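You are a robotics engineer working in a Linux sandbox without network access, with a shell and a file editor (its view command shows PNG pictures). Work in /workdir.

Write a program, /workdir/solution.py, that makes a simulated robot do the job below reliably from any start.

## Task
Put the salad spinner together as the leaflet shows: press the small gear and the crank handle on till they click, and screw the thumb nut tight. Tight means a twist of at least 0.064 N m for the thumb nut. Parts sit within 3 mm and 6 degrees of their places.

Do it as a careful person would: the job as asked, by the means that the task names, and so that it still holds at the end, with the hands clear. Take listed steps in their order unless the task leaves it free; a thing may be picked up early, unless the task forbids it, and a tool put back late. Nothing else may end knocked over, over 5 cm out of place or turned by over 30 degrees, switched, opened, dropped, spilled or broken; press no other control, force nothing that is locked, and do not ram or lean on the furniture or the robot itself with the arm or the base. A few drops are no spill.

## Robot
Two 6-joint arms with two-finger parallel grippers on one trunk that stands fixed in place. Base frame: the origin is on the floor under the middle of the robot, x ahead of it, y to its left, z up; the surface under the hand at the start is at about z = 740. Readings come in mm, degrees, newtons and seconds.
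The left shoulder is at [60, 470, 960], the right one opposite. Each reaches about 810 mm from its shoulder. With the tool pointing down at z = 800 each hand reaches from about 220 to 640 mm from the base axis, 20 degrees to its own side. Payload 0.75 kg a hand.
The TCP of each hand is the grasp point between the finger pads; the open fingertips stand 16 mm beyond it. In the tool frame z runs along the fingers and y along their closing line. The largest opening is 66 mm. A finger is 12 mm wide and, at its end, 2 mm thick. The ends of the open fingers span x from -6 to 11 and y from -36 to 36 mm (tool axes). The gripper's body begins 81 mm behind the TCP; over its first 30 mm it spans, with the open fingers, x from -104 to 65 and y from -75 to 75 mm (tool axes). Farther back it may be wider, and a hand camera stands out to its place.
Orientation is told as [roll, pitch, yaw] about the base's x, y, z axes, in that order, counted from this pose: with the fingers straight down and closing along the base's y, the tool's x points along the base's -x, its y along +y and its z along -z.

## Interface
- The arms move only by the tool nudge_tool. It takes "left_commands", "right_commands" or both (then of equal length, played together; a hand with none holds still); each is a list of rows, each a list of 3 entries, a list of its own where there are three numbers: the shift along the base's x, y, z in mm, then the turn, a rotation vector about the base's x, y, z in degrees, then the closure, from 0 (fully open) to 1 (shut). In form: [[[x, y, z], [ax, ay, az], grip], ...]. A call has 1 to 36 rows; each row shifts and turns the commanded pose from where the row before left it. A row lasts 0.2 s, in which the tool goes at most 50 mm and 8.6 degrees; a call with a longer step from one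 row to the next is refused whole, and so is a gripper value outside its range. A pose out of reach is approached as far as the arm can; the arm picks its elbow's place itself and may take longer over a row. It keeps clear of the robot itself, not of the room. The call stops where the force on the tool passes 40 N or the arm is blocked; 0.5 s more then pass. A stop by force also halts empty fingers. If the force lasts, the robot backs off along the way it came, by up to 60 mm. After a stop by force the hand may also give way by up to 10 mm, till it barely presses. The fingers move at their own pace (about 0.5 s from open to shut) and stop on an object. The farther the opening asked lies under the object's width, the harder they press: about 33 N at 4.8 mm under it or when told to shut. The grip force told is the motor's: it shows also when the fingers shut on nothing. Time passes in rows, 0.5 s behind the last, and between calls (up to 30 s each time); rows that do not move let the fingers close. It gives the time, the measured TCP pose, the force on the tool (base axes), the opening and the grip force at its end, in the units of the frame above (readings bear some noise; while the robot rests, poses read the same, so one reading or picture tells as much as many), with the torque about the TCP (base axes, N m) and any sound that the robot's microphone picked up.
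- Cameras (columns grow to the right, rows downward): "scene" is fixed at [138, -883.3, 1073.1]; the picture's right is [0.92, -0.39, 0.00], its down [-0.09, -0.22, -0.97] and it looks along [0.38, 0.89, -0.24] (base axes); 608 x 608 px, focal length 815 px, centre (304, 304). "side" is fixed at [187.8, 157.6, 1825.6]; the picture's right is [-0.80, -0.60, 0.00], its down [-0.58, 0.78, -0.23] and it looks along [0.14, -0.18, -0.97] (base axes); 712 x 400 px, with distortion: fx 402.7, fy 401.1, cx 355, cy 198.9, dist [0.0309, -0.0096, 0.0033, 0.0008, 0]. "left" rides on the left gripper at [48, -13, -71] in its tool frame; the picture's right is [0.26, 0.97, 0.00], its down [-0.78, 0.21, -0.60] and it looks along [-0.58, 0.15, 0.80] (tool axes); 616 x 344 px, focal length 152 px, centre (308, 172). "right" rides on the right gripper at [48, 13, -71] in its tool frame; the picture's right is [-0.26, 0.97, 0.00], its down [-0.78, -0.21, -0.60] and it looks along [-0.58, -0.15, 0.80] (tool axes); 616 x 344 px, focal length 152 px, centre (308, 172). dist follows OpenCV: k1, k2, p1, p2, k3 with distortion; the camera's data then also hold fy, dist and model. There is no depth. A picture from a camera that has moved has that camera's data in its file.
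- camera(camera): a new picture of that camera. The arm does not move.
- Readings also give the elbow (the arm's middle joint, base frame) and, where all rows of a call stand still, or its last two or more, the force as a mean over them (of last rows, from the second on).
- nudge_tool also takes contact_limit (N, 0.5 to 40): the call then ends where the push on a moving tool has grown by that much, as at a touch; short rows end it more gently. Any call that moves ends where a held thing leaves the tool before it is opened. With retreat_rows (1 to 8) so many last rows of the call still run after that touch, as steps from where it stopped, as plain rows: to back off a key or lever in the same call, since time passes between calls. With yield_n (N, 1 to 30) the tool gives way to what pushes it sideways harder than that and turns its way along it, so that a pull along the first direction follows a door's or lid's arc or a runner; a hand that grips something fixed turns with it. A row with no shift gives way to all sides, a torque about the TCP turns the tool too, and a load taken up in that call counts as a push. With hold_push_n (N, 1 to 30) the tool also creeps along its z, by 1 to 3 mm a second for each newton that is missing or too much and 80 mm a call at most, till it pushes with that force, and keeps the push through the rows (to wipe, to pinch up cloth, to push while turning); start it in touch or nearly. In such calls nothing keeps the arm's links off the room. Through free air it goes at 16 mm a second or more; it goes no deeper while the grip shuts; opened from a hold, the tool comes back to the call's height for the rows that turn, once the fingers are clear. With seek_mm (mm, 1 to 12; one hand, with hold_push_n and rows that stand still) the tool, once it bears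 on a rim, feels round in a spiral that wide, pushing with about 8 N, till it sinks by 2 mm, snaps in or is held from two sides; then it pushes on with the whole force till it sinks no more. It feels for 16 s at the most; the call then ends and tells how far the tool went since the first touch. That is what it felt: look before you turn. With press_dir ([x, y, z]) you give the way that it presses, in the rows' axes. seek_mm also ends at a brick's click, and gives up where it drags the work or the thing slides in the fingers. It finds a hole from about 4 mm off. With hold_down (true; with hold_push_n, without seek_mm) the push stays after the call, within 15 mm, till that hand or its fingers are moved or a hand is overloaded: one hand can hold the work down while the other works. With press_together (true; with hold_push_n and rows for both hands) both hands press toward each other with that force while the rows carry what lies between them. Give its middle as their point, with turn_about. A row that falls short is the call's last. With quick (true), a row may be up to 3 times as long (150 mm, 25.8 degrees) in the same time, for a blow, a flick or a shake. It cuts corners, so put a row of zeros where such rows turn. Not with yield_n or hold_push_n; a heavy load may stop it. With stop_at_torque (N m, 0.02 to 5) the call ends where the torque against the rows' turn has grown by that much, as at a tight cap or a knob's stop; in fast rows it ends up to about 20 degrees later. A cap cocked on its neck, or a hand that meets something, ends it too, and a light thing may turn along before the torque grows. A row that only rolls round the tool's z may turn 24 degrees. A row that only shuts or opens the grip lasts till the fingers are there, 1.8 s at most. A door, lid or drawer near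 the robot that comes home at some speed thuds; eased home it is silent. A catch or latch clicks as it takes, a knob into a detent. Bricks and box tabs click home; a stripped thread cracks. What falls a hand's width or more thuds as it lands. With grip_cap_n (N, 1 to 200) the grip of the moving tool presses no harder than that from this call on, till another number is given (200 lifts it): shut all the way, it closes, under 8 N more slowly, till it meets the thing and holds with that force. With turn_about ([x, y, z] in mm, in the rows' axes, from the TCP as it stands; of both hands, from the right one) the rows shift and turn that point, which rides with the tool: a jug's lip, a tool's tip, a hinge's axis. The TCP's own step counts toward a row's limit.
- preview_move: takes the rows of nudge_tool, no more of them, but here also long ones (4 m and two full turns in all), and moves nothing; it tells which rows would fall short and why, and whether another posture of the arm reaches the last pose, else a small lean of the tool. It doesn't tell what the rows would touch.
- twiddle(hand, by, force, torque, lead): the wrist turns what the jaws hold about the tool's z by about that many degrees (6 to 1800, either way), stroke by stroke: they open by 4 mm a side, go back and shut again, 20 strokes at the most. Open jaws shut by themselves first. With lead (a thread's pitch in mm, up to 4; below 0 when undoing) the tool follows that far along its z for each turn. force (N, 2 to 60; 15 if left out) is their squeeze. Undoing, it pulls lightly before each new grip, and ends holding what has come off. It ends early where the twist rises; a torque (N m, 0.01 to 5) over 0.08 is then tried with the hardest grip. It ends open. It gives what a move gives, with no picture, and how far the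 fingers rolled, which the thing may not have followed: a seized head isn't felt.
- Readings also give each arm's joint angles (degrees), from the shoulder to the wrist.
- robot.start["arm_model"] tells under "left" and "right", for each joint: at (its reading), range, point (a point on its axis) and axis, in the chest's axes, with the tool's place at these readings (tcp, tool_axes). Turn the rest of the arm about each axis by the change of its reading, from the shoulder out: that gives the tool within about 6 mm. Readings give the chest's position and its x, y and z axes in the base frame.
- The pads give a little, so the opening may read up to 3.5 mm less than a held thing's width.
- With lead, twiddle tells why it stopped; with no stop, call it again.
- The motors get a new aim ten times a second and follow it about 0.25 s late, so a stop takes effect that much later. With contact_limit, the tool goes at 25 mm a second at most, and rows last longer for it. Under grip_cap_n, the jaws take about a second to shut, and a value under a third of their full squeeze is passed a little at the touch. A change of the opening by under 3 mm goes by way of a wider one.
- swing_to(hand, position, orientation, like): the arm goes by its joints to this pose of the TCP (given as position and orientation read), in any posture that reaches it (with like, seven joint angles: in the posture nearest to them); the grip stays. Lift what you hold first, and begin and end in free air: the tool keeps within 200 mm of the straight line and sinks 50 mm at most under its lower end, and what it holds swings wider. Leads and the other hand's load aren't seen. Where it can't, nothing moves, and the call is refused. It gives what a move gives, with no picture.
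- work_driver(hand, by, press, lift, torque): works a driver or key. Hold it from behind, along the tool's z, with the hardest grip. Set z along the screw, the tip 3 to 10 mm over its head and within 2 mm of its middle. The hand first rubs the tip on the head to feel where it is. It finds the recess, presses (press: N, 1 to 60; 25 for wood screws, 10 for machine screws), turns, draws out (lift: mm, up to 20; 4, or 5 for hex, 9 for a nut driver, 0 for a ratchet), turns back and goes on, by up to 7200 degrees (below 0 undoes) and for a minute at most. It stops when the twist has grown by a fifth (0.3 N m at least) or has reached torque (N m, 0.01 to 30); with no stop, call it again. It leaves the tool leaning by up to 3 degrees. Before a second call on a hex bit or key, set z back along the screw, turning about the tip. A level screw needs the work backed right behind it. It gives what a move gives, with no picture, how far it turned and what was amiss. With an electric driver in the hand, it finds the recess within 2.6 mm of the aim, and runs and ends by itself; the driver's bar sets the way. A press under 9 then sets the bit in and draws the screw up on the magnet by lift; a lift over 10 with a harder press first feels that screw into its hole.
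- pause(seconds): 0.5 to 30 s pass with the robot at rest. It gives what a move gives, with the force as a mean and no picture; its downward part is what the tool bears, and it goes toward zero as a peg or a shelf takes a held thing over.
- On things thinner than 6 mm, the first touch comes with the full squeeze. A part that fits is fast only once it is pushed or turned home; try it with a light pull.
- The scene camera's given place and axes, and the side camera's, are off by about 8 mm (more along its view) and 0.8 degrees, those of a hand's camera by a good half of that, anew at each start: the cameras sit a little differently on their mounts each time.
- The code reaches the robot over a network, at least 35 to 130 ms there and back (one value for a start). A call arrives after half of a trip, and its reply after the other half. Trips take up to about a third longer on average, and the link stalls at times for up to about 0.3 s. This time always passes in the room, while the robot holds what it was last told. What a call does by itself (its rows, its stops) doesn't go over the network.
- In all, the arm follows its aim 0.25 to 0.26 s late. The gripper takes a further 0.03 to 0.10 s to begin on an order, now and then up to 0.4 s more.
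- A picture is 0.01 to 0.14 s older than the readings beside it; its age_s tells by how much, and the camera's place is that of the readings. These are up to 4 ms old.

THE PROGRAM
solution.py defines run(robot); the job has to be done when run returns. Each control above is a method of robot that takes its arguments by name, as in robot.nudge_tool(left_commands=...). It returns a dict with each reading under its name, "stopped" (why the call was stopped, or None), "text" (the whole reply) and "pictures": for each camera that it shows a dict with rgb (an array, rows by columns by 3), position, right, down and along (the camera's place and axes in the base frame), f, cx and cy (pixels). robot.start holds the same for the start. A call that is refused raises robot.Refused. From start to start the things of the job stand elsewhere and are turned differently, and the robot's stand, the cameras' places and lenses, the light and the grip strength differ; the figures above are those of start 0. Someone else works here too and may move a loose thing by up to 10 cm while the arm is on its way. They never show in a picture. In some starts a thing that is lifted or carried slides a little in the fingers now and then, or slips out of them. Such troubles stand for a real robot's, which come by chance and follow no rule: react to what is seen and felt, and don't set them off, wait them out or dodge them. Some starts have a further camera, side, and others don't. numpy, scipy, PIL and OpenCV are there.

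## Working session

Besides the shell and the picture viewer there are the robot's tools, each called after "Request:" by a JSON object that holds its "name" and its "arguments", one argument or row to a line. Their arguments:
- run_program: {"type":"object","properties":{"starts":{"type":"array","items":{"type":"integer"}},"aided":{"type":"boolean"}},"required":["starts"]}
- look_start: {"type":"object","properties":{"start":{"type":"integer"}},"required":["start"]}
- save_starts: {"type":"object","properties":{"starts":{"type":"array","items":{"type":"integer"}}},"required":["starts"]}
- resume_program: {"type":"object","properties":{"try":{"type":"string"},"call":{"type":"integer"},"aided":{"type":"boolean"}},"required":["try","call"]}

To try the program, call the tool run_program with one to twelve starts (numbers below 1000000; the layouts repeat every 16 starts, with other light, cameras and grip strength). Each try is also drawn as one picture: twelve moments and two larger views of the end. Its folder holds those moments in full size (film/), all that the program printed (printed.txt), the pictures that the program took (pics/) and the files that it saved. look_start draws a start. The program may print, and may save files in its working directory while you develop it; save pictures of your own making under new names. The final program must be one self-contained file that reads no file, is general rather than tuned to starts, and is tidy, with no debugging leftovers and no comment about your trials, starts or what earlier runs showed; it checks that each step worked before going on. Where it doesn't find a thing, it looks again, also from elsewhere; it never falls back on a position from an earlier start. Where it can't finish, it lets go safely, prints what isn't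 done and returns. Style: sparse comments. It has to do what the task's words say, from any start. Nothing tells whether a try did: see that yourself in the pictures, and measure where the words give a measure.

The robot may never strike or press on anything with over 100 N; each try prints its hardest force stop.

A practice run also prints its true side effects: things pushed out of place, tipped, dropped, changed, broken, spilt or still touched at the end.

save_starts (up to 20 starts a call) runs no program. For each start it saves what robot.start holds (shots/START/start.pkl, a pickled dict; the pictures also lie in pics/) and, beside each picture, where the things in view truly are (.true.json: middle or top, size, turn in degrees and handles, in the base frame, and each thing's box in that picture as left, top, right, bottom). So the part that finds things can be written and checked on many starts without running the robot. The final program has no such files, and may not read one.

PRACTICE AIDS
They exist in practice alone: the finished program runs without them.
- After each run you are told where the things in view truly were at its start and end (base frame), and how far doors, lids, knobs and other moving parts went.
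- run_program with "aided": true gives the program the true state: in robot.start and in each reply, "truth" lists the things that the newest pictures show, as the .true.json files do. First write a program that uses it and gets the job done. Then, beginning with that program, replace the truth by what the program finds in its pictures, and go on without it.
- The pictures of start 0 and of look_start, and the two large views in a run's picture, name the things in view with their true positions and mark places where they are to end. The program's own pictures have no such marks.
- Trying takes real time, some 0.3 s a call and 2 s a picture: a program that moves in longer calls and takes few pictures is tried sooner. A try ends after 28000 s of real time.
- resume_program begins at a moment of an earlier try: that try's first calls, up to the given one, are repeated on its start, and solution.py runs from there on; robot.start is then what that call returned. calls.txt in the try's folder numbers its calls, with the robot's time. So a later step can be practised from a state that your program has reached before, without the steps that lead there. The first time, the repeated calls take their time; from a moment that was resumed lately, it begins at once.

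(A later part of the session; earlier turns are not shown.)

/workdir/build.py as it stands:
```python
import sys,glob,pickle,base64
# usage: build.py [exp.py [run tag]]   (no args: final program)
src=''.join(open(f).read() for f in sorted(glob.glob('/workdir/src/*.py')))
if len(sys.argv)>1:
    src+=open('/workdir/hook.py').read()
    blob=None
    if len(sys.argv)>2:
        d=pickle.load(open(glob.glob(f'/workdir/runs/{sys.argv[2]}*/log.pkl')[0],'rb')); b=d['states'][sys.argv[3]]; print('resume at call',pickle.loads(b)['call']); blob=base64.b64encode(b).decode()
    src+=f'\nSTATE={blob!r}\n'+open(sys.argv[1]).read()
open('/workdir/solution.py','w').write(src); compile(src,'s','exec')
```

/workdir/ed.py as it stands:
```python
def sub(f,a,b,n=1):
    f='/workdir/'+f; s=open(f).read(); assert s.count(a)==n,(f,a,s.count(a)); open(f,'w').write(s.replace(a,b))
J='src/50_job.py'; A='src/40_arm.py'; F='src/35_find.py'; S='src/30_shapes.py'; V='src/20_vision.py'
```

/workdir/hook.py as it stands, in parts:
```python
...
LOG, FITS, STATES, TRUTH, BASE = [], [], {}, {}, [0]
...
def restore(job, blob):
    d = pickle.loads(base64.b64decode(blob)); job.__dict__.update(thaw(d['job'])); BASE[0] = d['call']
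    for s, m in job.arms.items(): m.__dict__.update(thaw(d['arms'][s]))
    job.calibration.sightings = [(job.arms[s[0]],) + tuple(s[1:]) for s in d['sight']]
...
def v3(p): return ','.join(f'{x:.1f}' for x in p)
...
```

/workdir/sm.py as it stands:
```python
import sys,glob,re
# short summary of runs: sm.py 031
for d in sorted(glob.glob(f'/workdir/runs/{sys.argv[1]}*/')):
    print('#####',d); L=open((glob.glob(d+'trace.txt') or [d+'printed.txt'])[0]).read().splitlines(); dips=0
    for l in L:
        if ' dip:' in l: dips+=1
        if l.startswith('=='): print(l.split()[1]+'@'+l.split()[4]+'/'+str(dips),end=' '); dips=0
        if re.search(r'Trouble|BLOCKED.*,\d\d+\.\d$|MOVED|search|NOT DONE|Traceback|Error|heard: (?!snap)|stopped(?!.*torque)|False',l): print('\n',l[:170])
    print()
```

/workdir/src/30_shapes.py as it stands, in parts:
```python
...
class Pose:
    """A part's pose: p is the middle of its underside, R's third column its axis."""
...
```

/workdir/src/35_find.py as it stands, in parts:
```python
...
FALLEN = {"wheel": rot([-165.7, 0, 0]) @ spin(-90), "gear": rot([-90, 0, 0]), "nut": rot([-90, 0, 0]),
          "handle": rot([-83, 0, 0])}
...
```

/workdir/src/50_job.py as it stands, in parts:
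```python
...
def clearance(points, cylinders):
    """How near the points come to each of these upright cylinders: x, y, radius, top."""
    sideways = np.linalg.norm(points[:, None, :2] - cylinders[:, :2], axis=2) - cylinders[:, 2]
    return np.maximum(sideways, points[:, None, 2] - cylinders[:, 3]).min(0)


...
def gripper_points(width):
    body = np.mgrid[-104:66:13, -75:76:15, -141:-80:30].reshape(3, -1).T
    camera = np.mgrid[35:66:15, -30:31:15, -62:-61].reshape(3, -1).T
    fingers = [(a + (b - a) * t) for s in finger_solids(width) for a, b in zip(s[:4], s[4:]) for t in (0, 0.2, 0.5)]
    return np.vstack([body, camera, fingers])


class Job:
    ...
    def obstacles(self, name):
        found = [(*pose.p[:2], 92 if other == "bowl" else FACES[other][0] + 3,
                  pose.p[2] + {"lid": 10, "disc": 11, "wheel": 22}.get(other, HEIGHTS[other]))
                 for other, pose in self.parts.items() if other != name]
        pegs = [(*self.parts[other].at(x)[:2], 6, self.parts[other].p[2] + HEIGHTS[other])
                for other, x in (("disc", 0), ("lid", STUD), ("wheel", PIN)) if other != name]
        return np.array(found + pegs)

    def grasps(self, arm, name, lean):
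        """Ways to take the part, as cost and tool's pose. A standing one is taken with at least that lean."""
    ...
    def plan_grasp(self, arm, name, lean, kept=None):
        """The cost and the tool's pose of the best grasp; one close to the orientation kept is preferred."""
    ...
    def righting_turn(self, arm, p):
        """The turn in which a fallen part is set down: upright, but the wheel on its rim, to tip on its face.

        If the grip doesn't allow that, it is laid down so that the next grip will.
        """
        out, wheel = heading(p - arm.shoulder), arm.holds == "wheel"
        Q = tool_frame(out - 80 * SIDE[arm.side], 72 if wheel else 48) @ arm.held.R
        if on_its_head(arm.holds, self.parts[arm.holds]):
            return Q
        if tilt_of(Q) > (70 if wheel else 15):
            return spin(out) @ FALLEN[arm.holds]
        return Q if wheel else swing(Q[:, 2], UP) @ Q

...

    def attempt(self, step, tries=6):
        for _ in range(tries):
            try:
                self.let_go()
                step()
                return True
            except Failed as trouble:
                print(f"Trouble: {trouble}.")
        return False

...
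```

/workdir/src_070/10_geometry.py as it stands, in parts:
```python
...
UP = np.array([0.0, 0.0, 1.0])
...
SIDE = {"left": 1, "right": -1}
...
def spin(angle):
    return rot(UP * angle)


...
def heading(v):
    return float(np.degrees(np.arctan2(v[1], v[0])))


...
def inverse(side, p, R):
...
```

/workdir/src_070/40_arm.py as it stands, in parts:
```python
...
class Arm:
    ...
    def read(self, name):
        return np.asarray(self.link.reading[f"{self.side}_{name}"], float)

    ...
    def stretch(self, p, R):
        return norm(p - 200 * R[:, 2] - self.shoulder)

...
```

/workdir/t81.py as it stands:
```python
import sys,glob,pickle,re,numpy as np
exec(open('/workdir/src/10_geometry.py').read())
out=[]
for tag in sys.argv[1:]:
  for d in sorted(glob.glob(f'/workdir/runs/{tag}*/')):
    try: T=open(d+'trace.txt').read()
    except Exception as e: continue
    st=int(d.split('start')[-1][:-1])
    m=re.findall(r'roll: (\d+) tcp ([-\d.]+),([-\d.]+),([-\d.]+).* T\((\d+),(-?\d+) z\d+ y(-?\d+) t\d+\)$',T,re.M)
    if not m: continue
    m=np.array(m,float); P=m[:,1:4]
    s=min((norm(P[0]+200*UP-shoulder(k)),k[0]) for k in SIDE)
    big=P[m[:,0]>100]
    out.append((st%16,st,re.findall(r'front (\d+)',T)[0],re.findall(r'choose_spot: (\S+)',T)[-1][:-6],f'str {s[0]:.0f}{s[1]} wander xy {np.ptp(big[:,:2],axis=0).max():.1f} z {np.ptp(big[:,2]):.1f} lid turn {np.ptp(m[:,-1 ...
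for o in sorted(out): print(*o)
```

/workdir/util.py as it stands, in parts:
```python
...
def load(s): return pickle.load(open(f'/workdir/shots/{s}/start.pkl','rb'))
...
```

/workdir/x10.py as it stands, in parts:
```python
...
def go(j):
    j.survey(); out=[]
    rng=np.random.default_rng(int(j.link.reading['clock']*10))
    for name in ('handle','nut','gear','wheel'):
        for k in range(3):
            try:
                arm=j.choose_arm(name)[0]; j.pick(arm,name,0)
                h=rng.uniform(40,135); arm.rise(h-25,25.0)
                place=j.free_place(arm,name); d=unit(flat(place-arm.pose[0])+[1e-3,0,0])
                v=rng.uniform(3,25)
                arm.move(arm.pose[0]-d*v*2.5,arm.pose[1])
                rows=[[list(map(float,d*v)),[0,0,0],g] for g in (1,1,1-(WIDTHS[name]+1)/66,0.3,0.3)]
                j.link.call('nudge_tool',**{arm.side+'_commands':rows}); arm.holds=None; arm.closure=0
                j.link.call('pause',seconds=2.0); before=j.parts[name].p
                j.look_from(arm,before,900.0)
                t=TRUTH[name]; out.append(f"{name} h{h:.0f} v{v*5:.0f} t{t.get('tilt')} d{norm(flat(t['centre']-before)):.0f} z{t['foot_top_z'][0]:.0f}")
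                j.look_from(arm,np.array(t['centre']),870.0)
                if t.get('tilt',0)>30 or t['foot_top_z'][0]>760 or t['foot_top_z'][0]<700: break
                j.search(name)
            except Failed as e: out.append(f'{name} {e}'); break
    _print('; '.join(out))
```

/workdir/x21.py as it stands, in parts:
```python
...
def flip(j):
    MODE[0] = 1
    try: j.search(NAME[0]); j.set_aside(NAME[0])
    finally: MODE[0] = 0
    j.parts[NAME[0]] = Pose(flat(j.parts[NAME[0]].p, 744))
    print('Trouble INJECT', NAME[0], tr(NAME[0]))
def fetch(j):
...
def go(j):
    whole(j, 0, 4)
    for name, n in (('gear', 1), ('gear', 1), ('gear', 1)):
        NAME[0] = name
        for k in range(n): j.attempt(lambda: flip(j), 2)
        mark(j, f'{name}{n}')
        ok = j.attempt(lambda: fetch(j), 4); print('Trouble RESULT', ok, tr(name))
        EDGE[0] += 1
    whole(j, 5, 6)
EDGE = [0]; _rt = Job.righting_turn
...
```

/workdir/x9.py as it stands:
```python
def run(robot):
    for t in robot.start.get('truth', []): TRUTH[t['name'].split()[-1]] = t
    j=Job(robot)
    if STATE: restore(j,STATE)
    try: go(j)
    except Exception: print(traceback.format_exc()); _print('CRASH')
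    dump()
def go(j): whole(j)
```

```bash
cd /workdir && for s in 156 157; do awk '/^== gear1/{n++} n==1' runs/072_start$s/trace.txt | awk '/RESULT/{exit} 1' | grep -v "detect\|free_place" | cut -c1-170 | head -36; echo; done
```

```text
== gear1 at call 212 clock 256.3 pics 44 cpu 13 wall 142
 222 grip: 0 -> 31.3 tcp 454.9,-284.7,758.6 T(446,-283 z744 y161 t180)
 223 pick: gear (446.1,-281.5,756.1 y-169 t179.9 s0.80/74) r lean35 q6 28 str526 w31.3 held 6.3,0.0,7.4 T(449,-282 z770 y161 t179)
Trouble: fallen over.
 224 righting_turn: 97
 228 measure_held: (431.1,-252.9,831.0 y12 t94.8 s0.88/80) T(428,-249 z813 y-73 t97) r lean48 q6 -131 str430 w31.3
 235 push: 0.0 (432.8,-251.4,760.9 y8 t97.0) T(429,-247 z743 y-73 t99) F-1
 236 grip: 45 -> 45.3 tcp 432.5,-251.7,770.4 T(430,-249 z744 y-120 t90)
 237 release: r lean46 q6 -133 str432 T(430,-249 z744 y-120 t90)
 240 search: gear (431.7,-255.5,758.7 y19 t91.2 s1.00/61) T(430,-249 z744 y-120 t90)
 247 grip: 0 -> 31.7 tcp 429.3,-247.6,771.0 T(430,-249 z744 y28 t90)
 248 pick: gear (432.4,-255.3,759.9 y21 t89.3 s0.98/65) r lean0 q6 -81 str434 w31.7 held 8.3,-0.0,11.2 T(431,-248 z770 y35 t90)
Trouble: fallen over.
 249 righting_turn: 90
 252 measure_held: (431.1,-254.1,829.5 y31 t90.3 s0.91/49) T(427,-249 z814 y-12 t91) r lean1 q6 -90 str436 w31.7
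 259 push: 0.0 (432.0,-252.3,758.8 y31 t90.1) T(428,-247 z744 y-20 t91) F-1
 260 grip: 45 -> 45.6 tcp 428.7,-244.7,770.8 T(429,-247 z744 y-28 t90)
 261 release: r lean1 q6 -90 str433 T(429,-247 z744 y-28 t90)
 264 search: gear (432.1,-251.2,758.5 y30 t90.0 s1.00/49) T(429,-247 z744 y-28 t90)
 271 grip: 0 -> 31.4 tcp 427.8,-245.4,770.5 T(428,-247 z744 y123 t90)
 272 pick: gear (431.9,-251.9,759.6 y30 t89.5 s0.95/62) r lean0 q6 -90 str432 w31.4 held 7.7,-0.0,10.9 T(427,-248 z767 y-150 t90)
Trouble: fallen over.
 273 righting_turn: 90
 276 measure_held: (430.7,-250.8,829.2 y31 t92.8 s0.93/50) T(427,-247 z816 y-59 t91) r lean1 q6 -89 str437 w31.4
 283 push: 0.0 (431.2,-252.2,756.8 y31 t89.5) T(428,-248 z744 y120 t88) F-1
 284 grip: 45 -> 45.4 tcp 427.2,-246.4,771.1 T(427,-247 z744 y-88 t90)
 285 release: r lean3 q6 -94 str432 T(427,-247 z744 y-88 t90)
 288 search: gear (430.5,-252.0,758.5 y32 t89.4 s0.98/49) T(427,-247 z744 y-88 t90)
 295 grip: 0 -> 31.8 tcp 425.8,-244.7,770.3 T(427,-247 z744 y37 t90)
 296 pick: gear (430.7,-252.5,759.8 y31 t89.3 s1.00/66) r lean0 q6 -91 str430 w31.8 held 9.2,-0.0,10.5 T(427,-247 z768 y58 t90)
Trouble: fallen over.

== gear1 at call 210 clock 242.8 pics 45 cpu 15 wall 137
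 222 grip: 0 -> 31.2 tcp 404.7,-165.9,758.7 T(397,-166 z744 y-47 t180)
 223 pick: gear (395.8,-168.3,757.1 y-167 t180.0 s0.80/78) r lean35 q6 16 str568 w31.2 held 6.6,0.0,6.5 T(397,-165 z770 y-47 t180)
Trouble: fallen over.
 224 righting_turn: 97
 228 measure_held: (374.6,-150.1,830.8 y-98 t97.1 s0.93/107) T(371,-141 z808 y39 t97) r lean48 q6 -128 str449 w31.2
 235 push: 0.0 (376.9,-147.6,761.5 y-96 t97.0) T(374,-139 z738 y39 t97) F-0
 236 grip: 45 -> 45.0 tcp 376.8,-147.4,770.5 T(370,-144 z737 y37 t90)
 237 release: r lean49 q6 -133 str452 T(370,-144 z737 y37 t90)
 240 search: gear (373.2,-152.7,758.9 y36 t90.6 s1.00/55) T(370,-144 z737 y37 t90)
 247 grip: 0 -> 31.2 tcp 369.1,-144.4,770.9 T(371,-143 z738 y37 t90)
 248 pick: gear (373.0,-152.4,759.8 y36 t89.5 s0.97/65) r lean0 q6 -80 str450 w31.2 held 8.8,0.0,11.1 T(372,-143 z763 y37 t90)
Trouble: fallen over.
 249 righting_turn: 90
 252 measure_held: (373.1,-149.7,830.5 y46 t90.8 s0.92/59) T(369,-142 z809 y49 t91) r lean13 q6 -89 str406 w31.2
 260 push: 0.0 (375.3,-146.5,759.6 y46 t89.4) T(371,-139 z738 y45 t89) F1
 261 grip: 45 -> 44.9 tcp 368.0,-141.3,769.9 T(371,-139 z738 y47 t90)
 262 release: r lean9 q6 -91 str421 T(371,-139 z738 y47 t90)
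 265 search: gear (375.0,-147.1,758.7 y47 t89.1 s1.00/50) T(371,-139 z738 y47 t90)
 272 grip: 0 -> 31.5 tcp 368.9,-140.6,770.4 T(371,-139 z738 y46 t90)
 273 pick: gear (375.2,-146.6,760.2 y47 t89.7 s0.92/65) r lean0 q6 -91 str454 w31.5 held 8.7,0.0,10.2 T(372,-139 z762 y47 t90)
Trouble: fallen over.
 274 righting_turn: 90
 277 measure_held: (373.0,-149.7,828.0 y45 t90.2 s0.95/61) T(369,-142 z806 y45 t90) r lean0 q6 -89 str454 w31.5
 284 push: 0.0 (376.0,-148.5,760.3 y46 t90.0) T(372,-141 z738 y45 t90) F-2
 285 grip: 45 -> 45.4 tcp 370.2,-141.3,770.8 T(372,-141 z738 y46 t90)
 286 release: r lean0 q6 -90 str454 T(372,-141 z738 y46 t90)
 289 search: gear (375.2,-149.1,758.7 y46 t88.9 s1.00/52) T(372,-141 z738 y46 t90)
 296 grip: 0 -> 30.4 tcp 371.9,-142.0,771.6 T(374,-140 z743 y43 t90)
 297 pick: gear (375.5,-148.6,760.3 y45 t89.1 s0.93/66) r lean0 q6 -89 str453 w30.4 held 7.3,0.0,11.4 T(375,-140 z769 y43 t90)
Trouble: fallen over.
```

```bash
cd /workdir && cat t84.py | head -30
```

```text
from lg import *
exec(''.join(open(f).read() for f in sorted(glob.glob('/workdir/src/[45]*.py'))))
out=[]
for tag in sys.argv[1:]:
  for d in sorted(glob.glob(f'runs/{tag}*/log.pkl')):
    r=Run(d.split('/')[1])
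    if '0' not in r.d['states']: continue
    st=pickle.loads(r.d['states']['0']); vs=[]
    for i in range(6):
        a=st['arms'][r.d['views'][i]['side']]; vs.append(r.view(i,(a['offset'],a['lens'],a['gain'],a['bias'])))
    j=Job.__new__(Job); j.parts={n:Pose(v[1]['p'],v[1]['R']) for n,v in st['job']['parts'].items()}; j.table=Table(vs,j.parts)
    s=j.choose_spot(); n=int(d.split('start')[1].split('/')[0]); stud=s+STUD*unit(flat(shoulder('right')-s))
    out.append((n%16,n,f"e{j.table.edge:.0f} spot {s[0]:.0f},{s[1]:.0f} m{j.table.margin[j.table.cell(s)]:.0f} nut l{norm(flat(stud-shoulder('left'))):.0f} r{norm(flat(stud-shoulder('right'))):.0f} bowl l{norm(flat(s-shoulder('left'))):.0f} aside {sum(elbow_room(j.parts[k].p-s)<0 for k in SMALL)}"))
for k in range(16): print(k,*[o[2] for o in sorted(out) if o[0]==k],sep=' | ')
```

```bash
cd /workdir && cat > off.py <<'E'
import glob,pickle,base64,sys
exec(''.join(open(f).read() for f in sorted(glob.glob('/workdir/src/*.py')))+open('/workdir/hook.py').read())
print=_print
class R0: start={}
def job(run,tag):
    j=Job(R0()); d=pickle.load(open(glob.glob(f'/workdir/runs/{run}*/log.pkl')[0],'rb')); restore(j,base64.b64encode(d['states'][tag])); return j
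E
cat > t96.py <<'E'
from off import *
for run,p in(('072_start156',(432,-255,760)),('072_start157',(373,-152,760))):
  j=job(run,'gear1'); arm=j.arms['right']; print('out',heading(np.array(p)-arm.shoulder), {n:v3(q.p[:2]) for n,q in j.parts.items()})
  for y in range(-150,181,30):
    j.parts['gear']=Pose(p,spin(y)@FALLEN['gear'])
    c,q,R=next(j.grasps(arm,'gear',0)); w=q+gripper_points(49)@R.T
    print(y+90,arm.inverse(q,R)[3:].round(),round(arm.stretch(q+40*UP,R)),clearance(w,j.obstacles('gear')).min().round(),round(j.plan_grasp(arm,'gear',0)[0]))
E
python3 t96.py
```

```text
out 30.02606502445212 {'bowl': '366.3,5.1', 'basket': '365.9,4.6', 'disc': '366.5,5.1', 'lid': '363.9,5.6', 'wheel': '394.9,-364.5', 'gear': '437.5,-253.3', 'nut': '296.2,-387.5', 'handle': '296.4,-227.4'}
-60 [36. 61. 48.] 449 16.0 0
-30 [23. 79. 36.] 506 30.0 0
0 [10. 93. 19.] 545 43.0 0
30 [-3. 99. -1.] 558 60.0 0
60 [-16.  93. -21.] 545 21.0 0
90 [-28.  79. -38.] 506 -3.0 66
120 [-42.  61. -50.] 449 -3.0 66
150 [-61.  41. -57.] 382 3.0 19
180 [-96.  22. -52.] 325 3.0 19
210 [-183.   11.   -1.] 301 16.0 70
240 [90. 22. 50.] 325 4.0 20
270 [55. 41. 55.] 382 8.0 12
out 45.45399825977002 {'bowl': '347.6,77.6', 'basket': '347.6,76.8', 'disc': '347.4,76.4', 'lid': '346.6,78.7', 'wheel': '366.5,-266.9', 'gear': '385.3,-146.8', 'nut': '536.6,-241.7', 'handle': '284.0,-178.2'}
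-60 [49. 52. 55.] 430 10.0 5
-30 [34. 72. 45.] 494 20.0 0
0 [22. 90. 30.] 544 18.0 0
30 [  9. 101.  11.] 571 44.0 0
60 [ -4. 101. -11.] 572 -26.0 70
90 [-17.  90. -31.] 545 -26.0 70
120 [-29.  73. -46.] 496 -31.0 70
150 [-43.  52. -56.] 432 12.0 0
180 [-66.  31. -61.] 368 17.0 0
210 [-116.   13.  -44.] 324 17.0 70
240 [123.  13.  41.] 324 -2.0 70
270 [72. 31. 59.] 366 9.0 6
```

```bash
cd /workdir && python3 - <<'E'
from ed import *
sub(J,'return spin(out) @ FALLEN[arm.holds]','return spin(out - 90 + 60 * SIDE[arm.side]) @ FALLEN[arm.holds]')
sub(J,'def attempt(self, step, tries=6):','def attempt(self, step, tries=8):')
sub('x21.py','''    for name, n in (('gear', 1), ('gear', 1), ('gear', 1)):''','''    for name, n in (('gear', 1), ('gear', 1)):''')
sub('x21.py','''        EDGE[0] += 1\n''','')
sub('x21.py','''        for k in range(n): j.attempt(lambda: flip(j), 2)''','''        for k in range(3):
            if TRUTH[name]['tilt'] < 150: j.attempt(lambda: flip(j), 2)''')
sub('x21.py','fetch(j), 4)','fetch(j), 6)')
E
python3 build.py x21.py
```

```text
(no output)
```

Request:
{"name": "run_program", "arguments": {
  "starts": [156,157,160],
  "aided": true
}}

```text
start 156: the program ran to its end; ended at 616 s after 477 calls; force stops 0; side effects: none; picture: runs/073_start156/film.png
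truly, at the start (base frame, mm): spinner bowl middle [576.0, -24.0, 783.0], turned 76.0 degrees; spinner basket middle [411.0, 311.0, 776.0], turned -84.0 degrees; drive disc middle [575.0, 224.0, 766.0], turned -84.0 degrees; spinner lid middle [572.0, -279.0, 772.0], turned 64.0 degrees; crank wheel middle [395.0, -374.0, 762.0], turned -90.0 degrees; small gear middle [349.0, 4.0, 747.0], turned -31.0 degrees; thumb nut middle [298.0, -390.0, 747.0], turned 70.0 degrees; crank handle middle [297.0, -229.0, 755.0], turned -166.0 degrees; grey parts tray middle [491.0, 270.0, 746.0], turned -84.0 degrees; black parts tray middle [490.0, -305.0, 746.0], turned -90.0 degrees
truly, at the end (base frame, mm): spinner bowl middle [368.0, 7.0, 783.0], turned 78.0 degrees; spinner basket middle [368.0, 6.0, 781.0], turned -115.0 degrees; drive disc middle [368.0, 7.0, 829.0], turned -115.0 degrees; spinner lid middle [368.0, 7.0, 847.0], turned -124.0 degrees; crank wheel middle [397.0, -372.0, 762.0], turned -90.0 degrees; small gear middle [368.0, 7.0, 848.0], turned 149.0 degrees; thumb nut middle [298.0, -390.0, 747.0], turned 70.0 degrees; crank handle middle [297.0, -229.0, 755.0], turned -166.0 degrees; black parts tray middle [493.0, -303.0, 746.0], turned -90.0 degrees; grey parts tray middle [491.0, 270.0, 746.0], turned -84.0 degrees; green napkin middle [498.0, -636.0, 758.0]
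['Trouble INJECT gear T(443,-278 z744 y6 t180)', 'Trouble: fallen over.', 'Trouble: fallen over.', 'Trouble RESULT True T(439,-249 z744 y-9 t0)', 'Trouble INJECT gear T(442,-278 z744 y-82 t180)', 'Trouble: fallen over.', 'Trouble: fallen over.', 'Trouble RESULT True T(437,-250 z744 y122 t0)']

start 157: the program ran to its end; ended at 618 s after 506 calls; force stops 0; side effects: none; picture: runs/073_start157/film.png
truly, at the start (base frame, mm): spinner bowl middle [514.0, 110.0, 783.0], turned 91.0 degrees; spinner basket middle [355.0, 461.0, 776.0], turned -89.0 degrees; drive disc middle [510.0, 360.0, 766.0], turned -89.0 degrees; spinner lid middle [502.0, -110.0, 771.0], turned -90.0 degrees; crank wheel middle [367.0, -273.0, 762.0], turned -96.0 degrees; small gear middle [300.0, -42.0, 751.0], turned -7.0 degrees; thumb nut middle [538.0, -237.0, 751.0], turned 136.0 degrees; crank handle middle [286.0, -175.0, 759.0], turned -105.0 degrees; grey parts tray middle [431.0, 413.0, 746.0], turned -89.0 degrees; black parts tray middle [440.0, -155.0, 746.0], turned -90.0 degrees; spinner leaflet middle [800.0, 183.0, 873.0], turned -96.0 degrees
truly, at the end (base frame, mm): spinner bowl middle [351.0, 81.0, 783.0], turned 89.0 degrees; spinner basket middle [351.0, 81.0, 781.0], turned -129.0 degrees; drive disc middle [350.0, 80.0, 829.0], turned -128.0 degrees; spinner lid middle [350.0, 80.0, 847.0], turned -116.0 degrees; crank wheel middle [369.0, -275.0, 762.0], turned -95.0 degrees; small gear middle [350.0, 80.0, 848.0], turned 164.0 degrees; thumb nut middle [539.0, -238.0, 751.0], turned 136.0 degrees; crank handle middle [288.0, -177.0, 759.0], turned -105.0 degrees; grey parts tray middle [431.0, 413.0, 746.0], turned -89.0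 degrees; black parts tray middle [441.0, -158.0, 746.0], turned -90.0 degrees; green napkin middle [447.0, -486.0, 758.0]
['Trouble INJECT gear T(396,-159 z744 y156 t180)', 'Trouble: fallen over.', 'Trouble: fallen over.', 'Trouble RESULT True T(379,-143 z744 y-92 t0)', 'Trouble INJECT gear T(400,-155 z744 y-128 t180)', 'Trouble: fallen over.', 'Trouble: fallen over.', 'Trouble RESULT True T(378,-144 z744 y148 t0)']

start 160: the program ran to its end; ended at 623 s after 533 calls; force stops 0; side effects: none; picture: runs/073_start160/film.png
truly, at the start (base frame, mm): spinner bowl middle [516.0, -26.0, 783.0], turned 6.0 degrees; spinner basket middle [367.0, 336.0, 776.0], turned -89.0 degrees; drive disc middle [521.0, 232.0, 766.0], turned -89.0 degrees; spinner lid middle [497.0, -257.0, 771.0], turned -91.0 degrees; crank wheel middle [304.0, -365.0, 762.0], turned 93.0 degrees; small gear middle [381.0, 18.0, 747.0], turned -8.0 degrees; thumb nut middle [266.0, 21.0, 747.0], turned -18.0 degrees; crank handle middle [389.0, -103.0, 755.0], turned -173.0 degrees; black parts tray middle [434.0, -301.0, 746.0], turned -91.0 degrees; grey parts tray middle [443.0, 286.0, 746.0], turned -89.0 degrees
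truly, at the end (base frame, mm): spinner bowl middle [369.0, 0.0, 783.0], turned 7.0 degrees; spinner basket middle [369.0, 0.0, 781.0], turned -123.0 degrees; drive disc middle [369.0, -1.0, 829.0], turned -117.0 degrees; spinner lid middle [370.0, 0.0, 847.0], turned -124.0 degrees; crank wheel middle [306.0, -364.0, 762.0], turned 93.0 degrees; small gear middle [369.0, -1.0, 848.0], turned 37.0 degrees; thumb nut middle [424.0, -409.0, 751.0], turned -56.0 degrees; crank handle middle [569.0, -414.0, 759.0], turned 144.0 degrees; black parts tray middle [437.0, -300.0, 746.0], turned -91.0 degrees; grey parts tray middle [443.0, 286.0, 746.0], turned -89.0 degrees; green napkin middle [447.0, -636.0, 758.0]
['Trouble INJECT gear T(447,-288 z744 y-153 t180)', 'Trouble: fallen over.', 'Trouble: fallen over.', 'Trouble RESULT True T(435,-257 z744 y-162 t0)', 'Trouble INJECT gear T(443,-285 z744 y-114 t180)', 'Trouble: fallen over.', 'Trouble: fallen over.', 'Trouble RESULT True T(436,-255 z744 y10 t0)']
```

```bash
cd /workdir && python3 build.py x9.py
```

```text
(no output)
```

Request:
{"name": "run_program", "arguments": {
  "starts": [230,214,166,182,163,174,165,168,167,169,161,162],
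  "aided": true
}}

```text
start 230: the program ran to its end; ended at 465 s after 389 calls; force stops 0; side effects: none; picture: runs/074_start230/film.png
truly, at the start (base frame, mm): spinner bowl middle [438.0, 41.0, 783.0], turned -95.0 degrees; spinner basket middle [481.0, 384.0, 776.0], turned -93.0 degrees; drive disc middle [628.0, 270.0, 766.0], turned -93.0 degrees; spinner lid middle [612.0, -194.0, 772.0], turned -179.0 degrees; crank wheel middle [548.0, -439.0, 759.0], turned 70.0 degrees; small gear middle [413.0, -134.0, 751.0], turned 110.0 degrees; thumb nut middle [470.0, -276.0, 751.0], turned 93.0 degrees; crank handle middle [489.0, -140.0, 759.0], turned 122.0 degrees; grey parts tray middle [553.0, 330.0, 746.0], turned -93.0 degrees; black parts tray middle [544.0, -255.0, 746.0], turned -90.0 degrees
truly, at the end (base frame, mm): spinner bowl middle [395.0, -8.0, 783.0], turned -98.0 degrees; spinner basket middle [395.0, -9.0, 781.0], turned -136.0 degrees; drive disc middle [396.0, -9.0, 829.0], turned -119.0 degrees; spinner lid middle [395.0, -10.0, 847.0], turned -129.0 degrees; crank wheel middle [357.0, -56.0, 859.0], turned -133.0 degrees; small gear middle [396.0, -9.0, 848.0], turned 112.0 degrees; thumb nut middle [363.0, -49.0, 870.0], turned 118.0 degrees; crank handle middle [331.0, -84.0, 878.0], turned 139.0 degrees; black parts tray middle [544.0, -254.0, 746.0], turned -90.0 degrees; grey parts tray middle [553.0, 330.0, 746.0], turned -93.0 degrees; green napkin middle [547.0, -586.0, 758.0]
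[]

start 214: the program ran to its end; ended at 467 s after 394 calls; force stops 0; side effects: none; picture: runs/074_start214/film.png
truly, at the start (base frame, mm): spinner bowl middle [438.0, 41.0, 783.0], turned -95.0 degrees; spinner basket middle [481.0, 384.0, 776.0], turned -93.0 degrees; drive disc middle [628.0, 271.0, 766.0], turned -93.0 degrees; spinner lid middle [612.0, -194.0, 772.0], turned -179.0 degrees; crank wheel middle [548.0, -439.0, 759.0], turned 70.0 degrees; small gear middle [413.0, -134.0, 751.0], turned 110.0 degrees; thumb nut middle [471.0, -276.0, 751.0], turned 93.0 degrees; crank handle middle [489.0, -140.0, 759.0], turned 122.0 degrees; black parts tray middle [544.0, -255.0, 746.0], turned -90.0 degrees; grey parts tray middle [553.0, 330.0, 746.0], turned -93.0 degrees
truly, at the end (base frame, mm): spinner bowl middle [404.0, -9.0, 783.0], turned -96.0 degrees; spinner basket middle [405.0, -10.0, 781.0], turned -135.0 degrees; drive disc middle [404.0, -10.0, 829.0], turned -130.0 degrees; spinner lid middle [404.0, -10.0, 847.0], turned -136.0 degrees; crank wheel middle [361.0, -53.0, 859.0], turned -135.0 degrees; small gear middle [404.0, -10.0, 848.0], turned 117.0 degrees; thumb nut middle [367.0, -46.0, 870.0], turned 112.0 degrees; crank handle middle [334.0, -80.0, 878.0], turned 28.0 degrees; black parts tray middle [548.0, -253.0, 746.0], turned -91.0 degrees; grey parts tray middle [553.0, 330.0, 746.0], turned -93.0 degrees; green napkin middle [548.0, -586.0, 758.0]
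[]

start 166: the program ran to its end; ended at 508 s after 428 calls; force stops 0; side effects: none; picture: runs/074_start166/film.png
truly, at the start (base frame, mm): spinner bowl middle [438.0, 41.0, 783.0], turned -95.0 degrees; spinner basket middle [481.0, 384.0, 776.0], turned -93.0 degrees; drive disc middle [628.0, 270.0, 766.0], turned -93.0 degrees; spinner lid middle [612.0, -194.0, 772.0], turned -179.0 degrees; crank wheel middle [548.0, -439.0, 759.0], turned 70.0 degrees; small gear middle [413.0, -134.0, 751.0], turned 110.0 degrees; thumb nut middle [470.0, -276.0, 751.0], turned 93.0 degrees; crank handle middle [489.0, -140.0, 759.0], turned 122.0 degrees; black parts tray middle [544.0, -255.0, 746.0], turned -90.0 degrees; green napkin middle [547.0, -586.0, 758.0]; grey parts tray middle [553.0, 330.0, 746.0], turned -93.0 degrees
truly, at the end (base frame, mm): spinner bowl middle [408.0, -9.0, 783.0], turned -98.0 degrees; spinner basket middle [409.0, -9.0, 781.0], turned -127.0 degrees; drive disc middle [408.0, -9.0, 829.0], turned -129.0 degrees; spinner lid middle [407.0, -10.0, 847.0], turned -139.0 degrees; crank wheel middle [362.0, -49.0, 859.0], turned -141.0 degrees; small gear middle [408.0, -9.0, 848.0], turned -171.0 degrees; thumb nut middle [369.0, -43.0, 870.0], turned 107.0 degrees; crank handle middle [332.0, -74.0, 878.0], turned 29.0 degrees; grey parts tray middle [553.0, 330.0, 746.0], turned -93.0 degrees; black parts tray middle [548.0, -248.0, 746.0], turned -91.0 degrees; green napkin middle [547.0, -586.0, 758.0]
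[]

start 182: the program ran to its end; ended at 456 s after 387 calls; force stops 0; side effects: none; picture: runs/074_start182/film.png
truly, at the start (base frame, mm): spinner bowl middle [438.0, 41.0, 783.0], turned -95.0 degrees; spinner basket middle [481.0, 384.0, 776.0], turned -93.0 degrees; drive disc middle [628.0, 271.0, 766.0], turned -93.0 degrees; spinner lid middle [612.0, -194.0, 772.0], turned -179.0 degrees; crank wheel middle [548.0, -439.0, 759.0], turned 70.0 degrees; small gear middle [413.0, -134.0, 751.0], turned 110.0 degrees; thumb nut middle [471.0, -276.0, 751.0], turned 93.0 degrees; crank handle middle [489.0, -140.0, 759.0], turned 122.0 degrees; grey parts tray middle [553.0, 330.0, 746.0], turned -93.0 degrees; black parts tray middle [544.0, -255.0, 746.0], turned -90.0 degrees
truly, at the end (base frame, mm): spinner bowl middle [412.0, -9.0, 783.0], turned -93.0 degrees; spinner basket middle [412.0, -9.0, 781.0], turned -123.0 degrees; drive disc middle [412.0, -9.0, 829.0], turned -124.0 degrees; spinner lid middle [412.0, -9.0, 847.0], turned -128.0 degrees; crank wheel middle [374.0, -56.0, 859.0], turned -137.0 degrees; small gear middle [412.0, -9.0, 848.0], turned 94.0 degrees; thumb nut middle [381.0, -49.0, 870.0], turned 108.0 degrees; crank handle middle [346.0, -82.0, 878.0], turned 98.0 degrees; black parts tray middle [545.0, -256.0, 746.0], turned -90.0 degrees; grey parts tray middle [553.0, 330.0, 746.0], turned -93.0 degrees; green napkin middle [548.0, -586.0, 758.0]
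[]

start 163: the program ran to its end; ended at 460 s after 377 calls; force stops 0; side effects: none; picture: runs/074_start163/film.png
truly, at the start (base frame, mm): spinner bowl middle [445.0, 73.0, 783.0], turned -105.0 degrees; spinner basket middle [426.0, 444.0, 776.0], turned -98.0 degrees; drive disc middle [562.0, 318.0, 766.0], turned -98.0 degrees; spinner lid middle [552.0, -160.0, 771.0], turned -90.0 degrees; crank wheel middle [377.0, -290.0, 762.0], turned 84.0 degrees; small gear middle [423.0, -117.0, 751.0], turned 126.0 degrees; thumb nut middle [516.0, -333.0, 751.0], turned -117.0 degrees; crank handle middle [560.0, -287.0, 759.0], turned 79.0 degrees; black parts tray middle [490.0, -205.0, 746.0], turned -90.0 degrees; grey parts tray middle [493.0, 384.0, 746.0], turned -98.0 degrees; green napkin middle [497.0, -536.0, 758.0]
truly, at the end (base frame, mm): spinner bowl middle [356.0, 32.0, 783.0], turned -108.0 degrees; spinner basket middle [356.0, 32.0, 781.0], turned -154.0 degrees; drive disc middle [357.0, 32.0, 829.0], turned -135.0 degrees; spinner lid middle [358.0, 32.0, 847.0], turned -126.0 degrees; crank wheel middle [322.0, -16.0, 859.0], turned -124.0 degrees; small gear middle [357.0, 32.0, 848.0], turned 63.0 degrees; thumb nut middle [328.0, -9.0, 870.0], turned -140.0 degrees; crank handle middle [301.0, -48.0, 878.0], turned 119.0 degrees; grey parts tray middle [493.0, 384.0, 746.0], turned -98.0 degrees; black parts tray middle [490.0, -205.0, 746.0], turned -90.0 degrees; green napkin middle [497.0, -536.0, 758.0]
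[]

start 174: the program ran to its end; ended at 493 s after 426 calls; force stops 0; side effects: none; picture: runs/074_start174/film.png
truly, at the start (base frame, mm): spinner bowl middle [486.0, 50.0, 783.0], turned -173.0 degrees; spinner basket middle [475.0, 373.0, 776.0], turned -84.0 degrees; drive disc middle [638.0, 285.0, 766.0], turned -84.0 degrees; spinner lid middle [606.0, -231.0, 771.0], turned -85.0 degrees; crank wheel middle [445.0, -325.0, 762.0], turned -90.0 degrees; small gear middle [446.0, -80.0, 747.0], turned 88.0 degrees; thumb nut middle [349.0, -287.0, 747.0], turned 167.0 degrees; crank handle middle [491.0, -450.0, 755.0], turned -14.0 degrees; black parts tray middle [540.0, -255.0, 746.0], turned -90.0 degrees
truly, at the end (base frame, mm): spinner bowl middle [409.0, 7.0, 783.0], turned -172.0 degrees; spinner basket middle [409.0, 6.0, 781.0], turned -124.0 degrees; drive disc middle [409.0, 6.0, 829.0], turned -123.0 degrees; spinner lid middle [408.0, 5.0, 847.0], turned -132.0 degrees; crank wheel middle [368.0, -40.0, 859.0], turned -129.0 degrees; small gear middle [409.0, 6.0, 848.0], turned 90.0 degrees; thumb nut middle [374.0, -32.0, 870.0], turned -169.0 degrees; crank handle middle [344.0, -70.0, 878.0], turned 39.0 degrees; black parts tray middle [545.0, -258.0, 746.0], turned -90.0 degrees; grey parts tray middle [555.0, 331.0, 746.0], turned -84.0 degrees; green napkin middle [547.0, -586.0, 758.0]
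['Trouble: stopped in row 2 (right hand): the held thing left ']

start 165: the program ran to its end; ended at 472 s after 411 calls; force stops 0; side effects: none; picture: runs/074_start165/film.png
truly, at the start (base frame, mm): spinner bowl middle [515.0, -15.0, 783.0], turned -90.0 degrees; spinner basket middle [440.0, 305.0, 776.0], turned -93.0 degrees; drive disc middle [586.0, 192.0, 766.0], turned -93.0 degrees; spinner lid middle [552.0, -260.0, 771.0], turned -90.0 degrees; crank wheel middle [382.0, -359.0, 762.0], turned -7.0 degrees; small gear middle [365.0, 42.0, 747.0], turned 97.0 degrees; thumb nut middle [377.0, -127.0, 747.0], turned 94.0 degrees; crank handle middle [333.0, -274.0, 759.0], turned 179.0 degrees; grey parts tray middle [511.0, 251.0, 746.0], turned -93.0 degrees; black parts tray middle [490.0, -305.0, 746.0], turned -90.0 degrees
truly, at the end (base frame, mm): spinner bowl middle [356.0, 5.0, 783.0], turned -87.0 degrees; spinner basket middle [357.0, 5.0, 781.0], turned -126.0 degrees; drive disc middle [357.0, 6.0, 829.0], turned -96.0 degrees; spinner lid middle [358.0, 7.0, 847.0], turned -131.0 degrees; crank wheel middle [317.0, -37.0, 859.0], turned -141.0 degrees; small gear middle [357.0, 6.0, 848.0], turned 93.0 degrees; thumb nut middle [325.0, -32.0, 870.0], turned 99.0 degrees; crank handle middle [288.0, -62.0, 878.0], turned 164.0 degrees; black parts tray middle [490.0, -304.0, 746.0], turned -90.0 degrees; grey parts tray middle [511.0, 251.0, 746.0], turned -93.0 degrees; green napkin middle [497.0, -636.0, 758.0]
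[]

start 168: the program ran to its end; ended at 434 s after 384 calls; force stops 0; side effects: none; picture: runs/074_start168/film.png
truly, at the start (base frame, mm): spinner bowl middle [522.0, -18.0, 783.0], turned -84.0 degrees; spinner basket middle [434.0, 330.0, 776.0], turned -91.0 degrees; drive disc middle [585.0, 223.0, 766.0], turned -91.0 degrees; spinner lid middle [540.0, -243.0, 771.0], turned -86.0 degrees; crank wheel middle [370.0, -371.0, 762.0], turned -131.0 degrees; small gear middle [370.0, 37.0, 747.0], turned 30.0 degrees; thumb nut middle [547.0, -378.0, 751.0], turned -62.0 degrees; crank handle middle [477.0, -377.0, 759.0], turned -174.0 degrees; black parts tray middle [481.0, -291.0, 746.0], turned -86.0 degrees; grey parts tray middle [508.0, 279.0, 746.0], turned -91.0 degrees
truly, at the end (base frame, mm): spinner bowl middle [375.0, -5.0, 783.0], turned -85.0 degrees; spinner basket middle [376.0, -6.0, 781.0], turned -128.0 degrees; drive disc middle [376.0, -6.0, 829.0], turned -125.0 degrees; spinner lid middle [375.0, -6.0, 847.0], turned -135.0 degrees; crank wheel middle [333.0, -50.0, 859.0], turned -131.0 degrees; small gear middle [376.0, -6.0, 848.0], turned 25.0 degrees; thumb nut middle [339.0, -43.0, 870.0], turned -28.0 degrees; crank handle middle [308.0, -79.0, 878.0], turned -129.0 degrees; black parts tray middle [481.0, -291.0, 746.0], turned -86.0 degrees; grey parts tray middle [508.0, 279.0, 746.0], turned -91.0 degrees; green napkin middle [497.0, -636.0, 758.0]
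[]

start 167: the program ran to its end; ended at 490 s after 418 calls; force stops 0; side effects: none; picture: runs/074_start167/film.png
truly, at the start (base frame, mm): spinner bowl middle [519.0, 131.0, 783.0], turned -84.0 degrees; spinner basket middle [428.0, 493.0, 776.0], turned -93.0 degrees; drive disc middle [575.0, 379.0, 766.0], turned -93.0 degrees; spinner lid middle [553.0, -98.0, 771.0], turned -92.0 degrees; crank wheel middle [390.0, -200.0, 762.0], turned 84.0 degrees; small gear middle [320.0, 231.0, 747.0], turned -152.0 degrees; thumb nut middle [346.0, -80.0, 751.0], turned 165.0 degrees; crank handle middle [604.0, -217.0, 759.0], turned 73.0 degrees; black parts tray middle [490.0, -141.0, 746.0], turned -92.0 degrees
truly, at the end (base frame, mm): spinner bowl middle [359.0, 107.0, 783.0], turned -84.0 degrees; spinner basket middle [359.0, 107.0, 781.0], turned -147.0 degrees; drive disc middle [359.0, 106.0, 829.0], turned -135.0 degrees; spinner lid middle [358.0, 105.0, 847.0], turned -114.0 degrees; crank wheel middle [334.0, 50.0, 859.0], turned -115.0 degrees; small gear middle [359.0, 106.0, 848.0], turned -151.0 degrees; thumb nut middle [338.0, 59.0, 870.0], turned 53.0 degrees; crank handle middle [318.0, 16.0, 878.0], turned 110.0 degrees; grey parts tray middle [500.0, 439.0, 746.0], turned -93.0 degrees; black parts tray middle [491.0, -139.0, 746.0], turned -92.0 degrees; green napkin middle [497.0, -486.0, 758.0]
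[]

start 169: the program ran to its end; ended at 503 s after 426 calls; force stops 0; side effects: none; picture: runs/074_start169/film.png
truly, at the start (base frame, mm): spinner bowl middle [465.0, 35.0, 783.0], turned -90.0 degrees; spinner basket middle [377.0, 353.0, 776.0], turned -93.0 degrees; drive disc middle [525.0, 241.0, 766.0], turned -93.0 degrees; spinner lid middle [516.0, -257.0, 771.0], turned 138.0 degrees; crank wheel middle [313.0, -335.0, 762.0], turned 134.0 degrees; small gear middle [505.0, -88.0, 747.0], turned -100.0 degrees; thumb nut middle [286.0, 12.0, 747.0], turned 60.0 degrees; crank handle middle [286.0, -138.0, 759.0], turned 164.0 degrees; grey parts tray middle [449.0, 299.0, 746.0], turned -93.0 degrees; black parts tray middle [440.0, -255.0, 746.0], turned -90.0 degrees
truly, at the end (base frame, mm): spinner bowl middle [372.0, 0.0, 783.0], turned -86.0 degrees; spinner basket middle [372.0, 0.0, 781.0], turned -126.0 degrees; drive disc middle [372.0, 1.0, 829.0], turned -148.0 degrees; spinner lid middle [373.0, 2.0, 847.0], turned -131.0 degrees; crank wheel middle [333.0, -43.0, 859.0], turned -138.0 degrees; small gear middle [372.0, 1.0, 848.0], turned -127.0 degrees; thumb nut middle [339.0, -37.0, 870.0], turned 34.0 degrees; crank handle middle [304.0, -68.0, 878.0], turned -145.0 degrees; black parts tray middle [440.0, -255.0, 746.0], turned -90.0 degrees; grey parts tray middle [449.0, 299.0, 746.0], turned -93.0 degrees; green napkin middle [448.0, -586.0, 758.0]
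[]

start 161: the program ran to its end; ended at 445 s after 383 calls; force stops 0; side effects: none; picture: runs/074_start161/film.png
truly, at the start (base frame, mm): spinner bowl middle [465.0, 35.0, 783.0], turned -90.0 degrees; spinner basket middle [353.0, 382.0, 776.0], turned -89.0 degrees; drive disc middle [508.0, 280.0, 766.0], turned -89.0 degrees; spinner lid middle [502.0, -210.0, 771.0], turned -90.0 degrees; crank wheel middle [320.0, -308.0, 762.0], turned 27.0 degrees; small gear middle [314.0, -216.0, 751.0], turned -148.0 degrees; thumb nut middle [330.0, -71.0, 747.0], turned -135.0 degrees; crank handle middle [391.0, -416.0, 755.0], turned -20.0 degrees; black parts tray middle [440.0, -255.0, 746.0], turned -90.0 degrees; grey parts tray middle [429.0, 334.0, 746.0], turned -89.0 degrees
truly, at the end (base frame, mm): spinner bowl middle [372.0, 2.0, 783.0], turned -86.0 degrees; spinner basket middle [373.0, 2.0, 781.0], turned -127.0 degrees; drive disc middle [373.0, 2.0, 829.0], turned -121.0 degrees; spinner lid middle [373.0, 3.0, 847.0], turned -129.0 degrees; crank wheel middle [334.0, -42.0, 859.0], turned -137.0 degrees; small gear middle [373.0, 2.0, 848.0], turned -94.0 degrees; thumb nut middle [341.0, -36.0, 870.0], turned -142.0 degrees; crank handle middle [306.0, -69.0, 878.0], turned 39.0 degrees; grey parts tray middle [429.0, 334.0, 746.0], turned -89.0 degrees; black parts tray middle [440.0, -255.0, 746.0], turned -90.0 degrees; green napkin middle [447.0, -586.0, 758.0]
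[]

start 162: the program ran to its end; ended at 497 s after 418 calls; force stops 0; side effects: none; picture: runs/074_start162/film.png
truly, at the start (base frame, mm): spinner bowl middle [555.0, 84.0, 783.0], turned -99.0 degrees; spinner basket middle [423.0, 420.0, 776.0], turned -88.0 degrees; drive disc middle [580.0, 321.0, 766.0], turned -88.0 degrees; spinner lid middle [552.0, -160.0, 771.0], turned -90.0 degrees; crank wheel middle [388.0, -316.0, 762.0], turned -17.0 degrees; small gear middle [364.0, 28.0, 747.0], turned -134.0 degrees; thumb nut middle [291.0, -64.0, 747.0], turned 3.0 degrees; crank handle middle [290.0, -222.0, 755.0], turned -102.0 degrees; black parts tray middle [490.0, -205.0, 746.0], turned -90.0 degrees; grey parts tray middle [500.0, 373.0, 746.0], turned -88.0 degrees
truly, at the end (base frame, mm): spinner bowl middle [358.0, 27.0, 783.0], turned -105.0 degrees; spinner basket middle [358.0, 26.0, 781.0], turned -135.0 degrees; drive disc middle [359.0, 27.0, 829.0], turned -130.0 degrees; spinner lid middle [360.0, 28.0, 847.0], turned -124.0 degrees; crank wheel middle [325.0, -22.0, 859.0], turned -126.0 degrees; small gear middle [359.0, 27.0, 848.0], turned -135.0 degrees; thumb nut middle [331.0, -14.0, 870.0], turned 12.0 degrees; crank handle middle [303.0, -53.0, 878.0], turned -90.0 degrees; grey parts tray middle [500.0, 373.0, 746.0], turned -88.0 degrees; black parts tray middle [490.0, -205.0, 746.0], turned -90.0 degrees; green napkin middle [498.0, -536.0, 758.0]
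[]
```

```bash
cd /workdir && cp -r src src_074 && python3 t81.py 074 && python3 sm.py 074 | cut -c1-150 | grep -v "^$"
```

```text
1 161 275 368.0,0.0 str 529r wander xy 1.7 z 2.3 lid turn 4 troubles 0
2 162 279 360.0,32.0 str 544r wander xy 1.8 z 1.3 lid turn 3 troubles 0
3 163 342 356.0,32.0 str 544r wander xy 3.0 z 2.6 lid turn 5 troubles 0
5 165 331 368.0,0.0 str 528r wander xy 2.7 z 1.9 lid turn 2 troubles 0
6 166 367 412.0,-8.0 str 543r wander xy 4.4 z 2.9 lid turn 11 troubles 0
6 182 366 408.0,-4.0 str 543r wander xy 3.3 z 2.8 lid turn 12 troubles 0
6 214 368 408.0,-4.0 str 542r wander xy 3.0 z 1.8 lid turn 6 troubles 0
6 230 372 404.0,0.0 str 535r wander xy 3.2 z 5.3 lid turn 6 troubles 0
7 167 308 360.0,108.0 str 514l wander xy 1.7 z 2.1 lid turn 4 troubles 0
8 168 337 368.0,0.0 str 526r wander xy 3.2 z 2.4 lid turn 9 troubles 0
9 169 270 368.0,0.0 str 525r wander xy 2.5 z 3.3 lid turn 5 troubles 0
14 174 331 400.0,0.0 str 550r wander xy 3.3 z 1.8 lid turn 6 troubles 1
##### /workdir/runs/074_start161/
0@21/0 1@70/0 2@111/1 3@151/1 4@194/1 5@194/0 6@224/1 7@260/1 8@291/1 9@348/0 10@348/0 11@381/1 
##### /workdir/runs/074_start162/
0@21/0 
  101 lower: BLOCKED 2.5,0.4,10.2
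1@105/0 2@143/1 3@178/1 4@217/1 5@217/0 6@250/1 7@288/1 8@319/1 9@376/0 10@376/0 11@416/1 
##### /workdir/runs/074_start163/
0@21/0 1@44/0 2@86/1 3@121/1 4@166/1 5@166/0 6@204/2 7@244/1 8@283/1 9@342/0 10@342/0 11@375/1 
##### /workdir/runs/074_start165/
0@22/0 1@89/0 2@129/1 3@167/1 4@209/1 5@209/0 6@241/1 7@282/1 8@314/1 9@372/0 10@372/0 11@409/1 
##### /workdir/runs/074_start166/
0@22/0 1@71/0 2@111/1 3@149/1 4@193/1 5@193/0 6@250/4 7@293/1 8@324/1 9@384/0 10@384/0 11@426/1 
##### /workdir/runs/074_start167/
0@21/0 1@71/0 2@114/1 3@149/1 4@194/1 5@194/0 6@227/1 7@270/1 8@311/1 9@379/0 10@379/0 11@416/1 
##### /workdir/runs/074_start168/
0@21/0 1@65/0 2@106/1 3@144/1 4@186/1 5@186/0 6@218/1 7@255/1 8@289/1 9@347/0 10@347/0 11@382/1 
##### /workdir/runs/074_start169/
0@21/0 1@103/0 2@141/1 3@180/1 4@222/1 5@222/0 6@254/1 7@294/1 8@331/1 9@390/0 10@390/0 11@424/1 
##### /workdir/runs/074_start174/
0@21/0 1@68/0 2@107/1 3@142/1 
    [159] stopped in row 2 (right hand): the held thing left the tool; the commanded pose is now the measured one
 Trouble: stopped in row 2 (right hand): the held thing left the tool; the commanded pose is now the measured one.
  161 seated: False (603.4,-238.6,743.8 y-84 t0.6 s0.90/162) rel 195.3,-238.3,-77.4 T(587,-218 z744 y-83 t0)
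4@202/1 5@202/0 6@250/1 7@290/1 8@326/1 9@384/0 10@384/0 11@424/1 
##### /workdir/runs/074_start182/
0@22/0 1@70/0 2@112/1 3@146/1 4@191/1 5@191/0 6@220/1 7@261/1 8@291/1 9@348/0 10@348/0 11@385/1 
##### /workdir/runs/074_start214/
0@22/0 1@72/0 2@112/1 3@146/1 4@194/1 5@194/0 6@228/1 7@265/1 8@298/1 9@358/0 10@358/0 11@392/1 
##### /workdir/runs/074_start230/
0@21/0 1@72/0 2@112/1 3@146/1 4@192/1 5@192/0 6@227/1 7@263/1 8@295/1 9@354/0 10@354/0 11@387/1 
```

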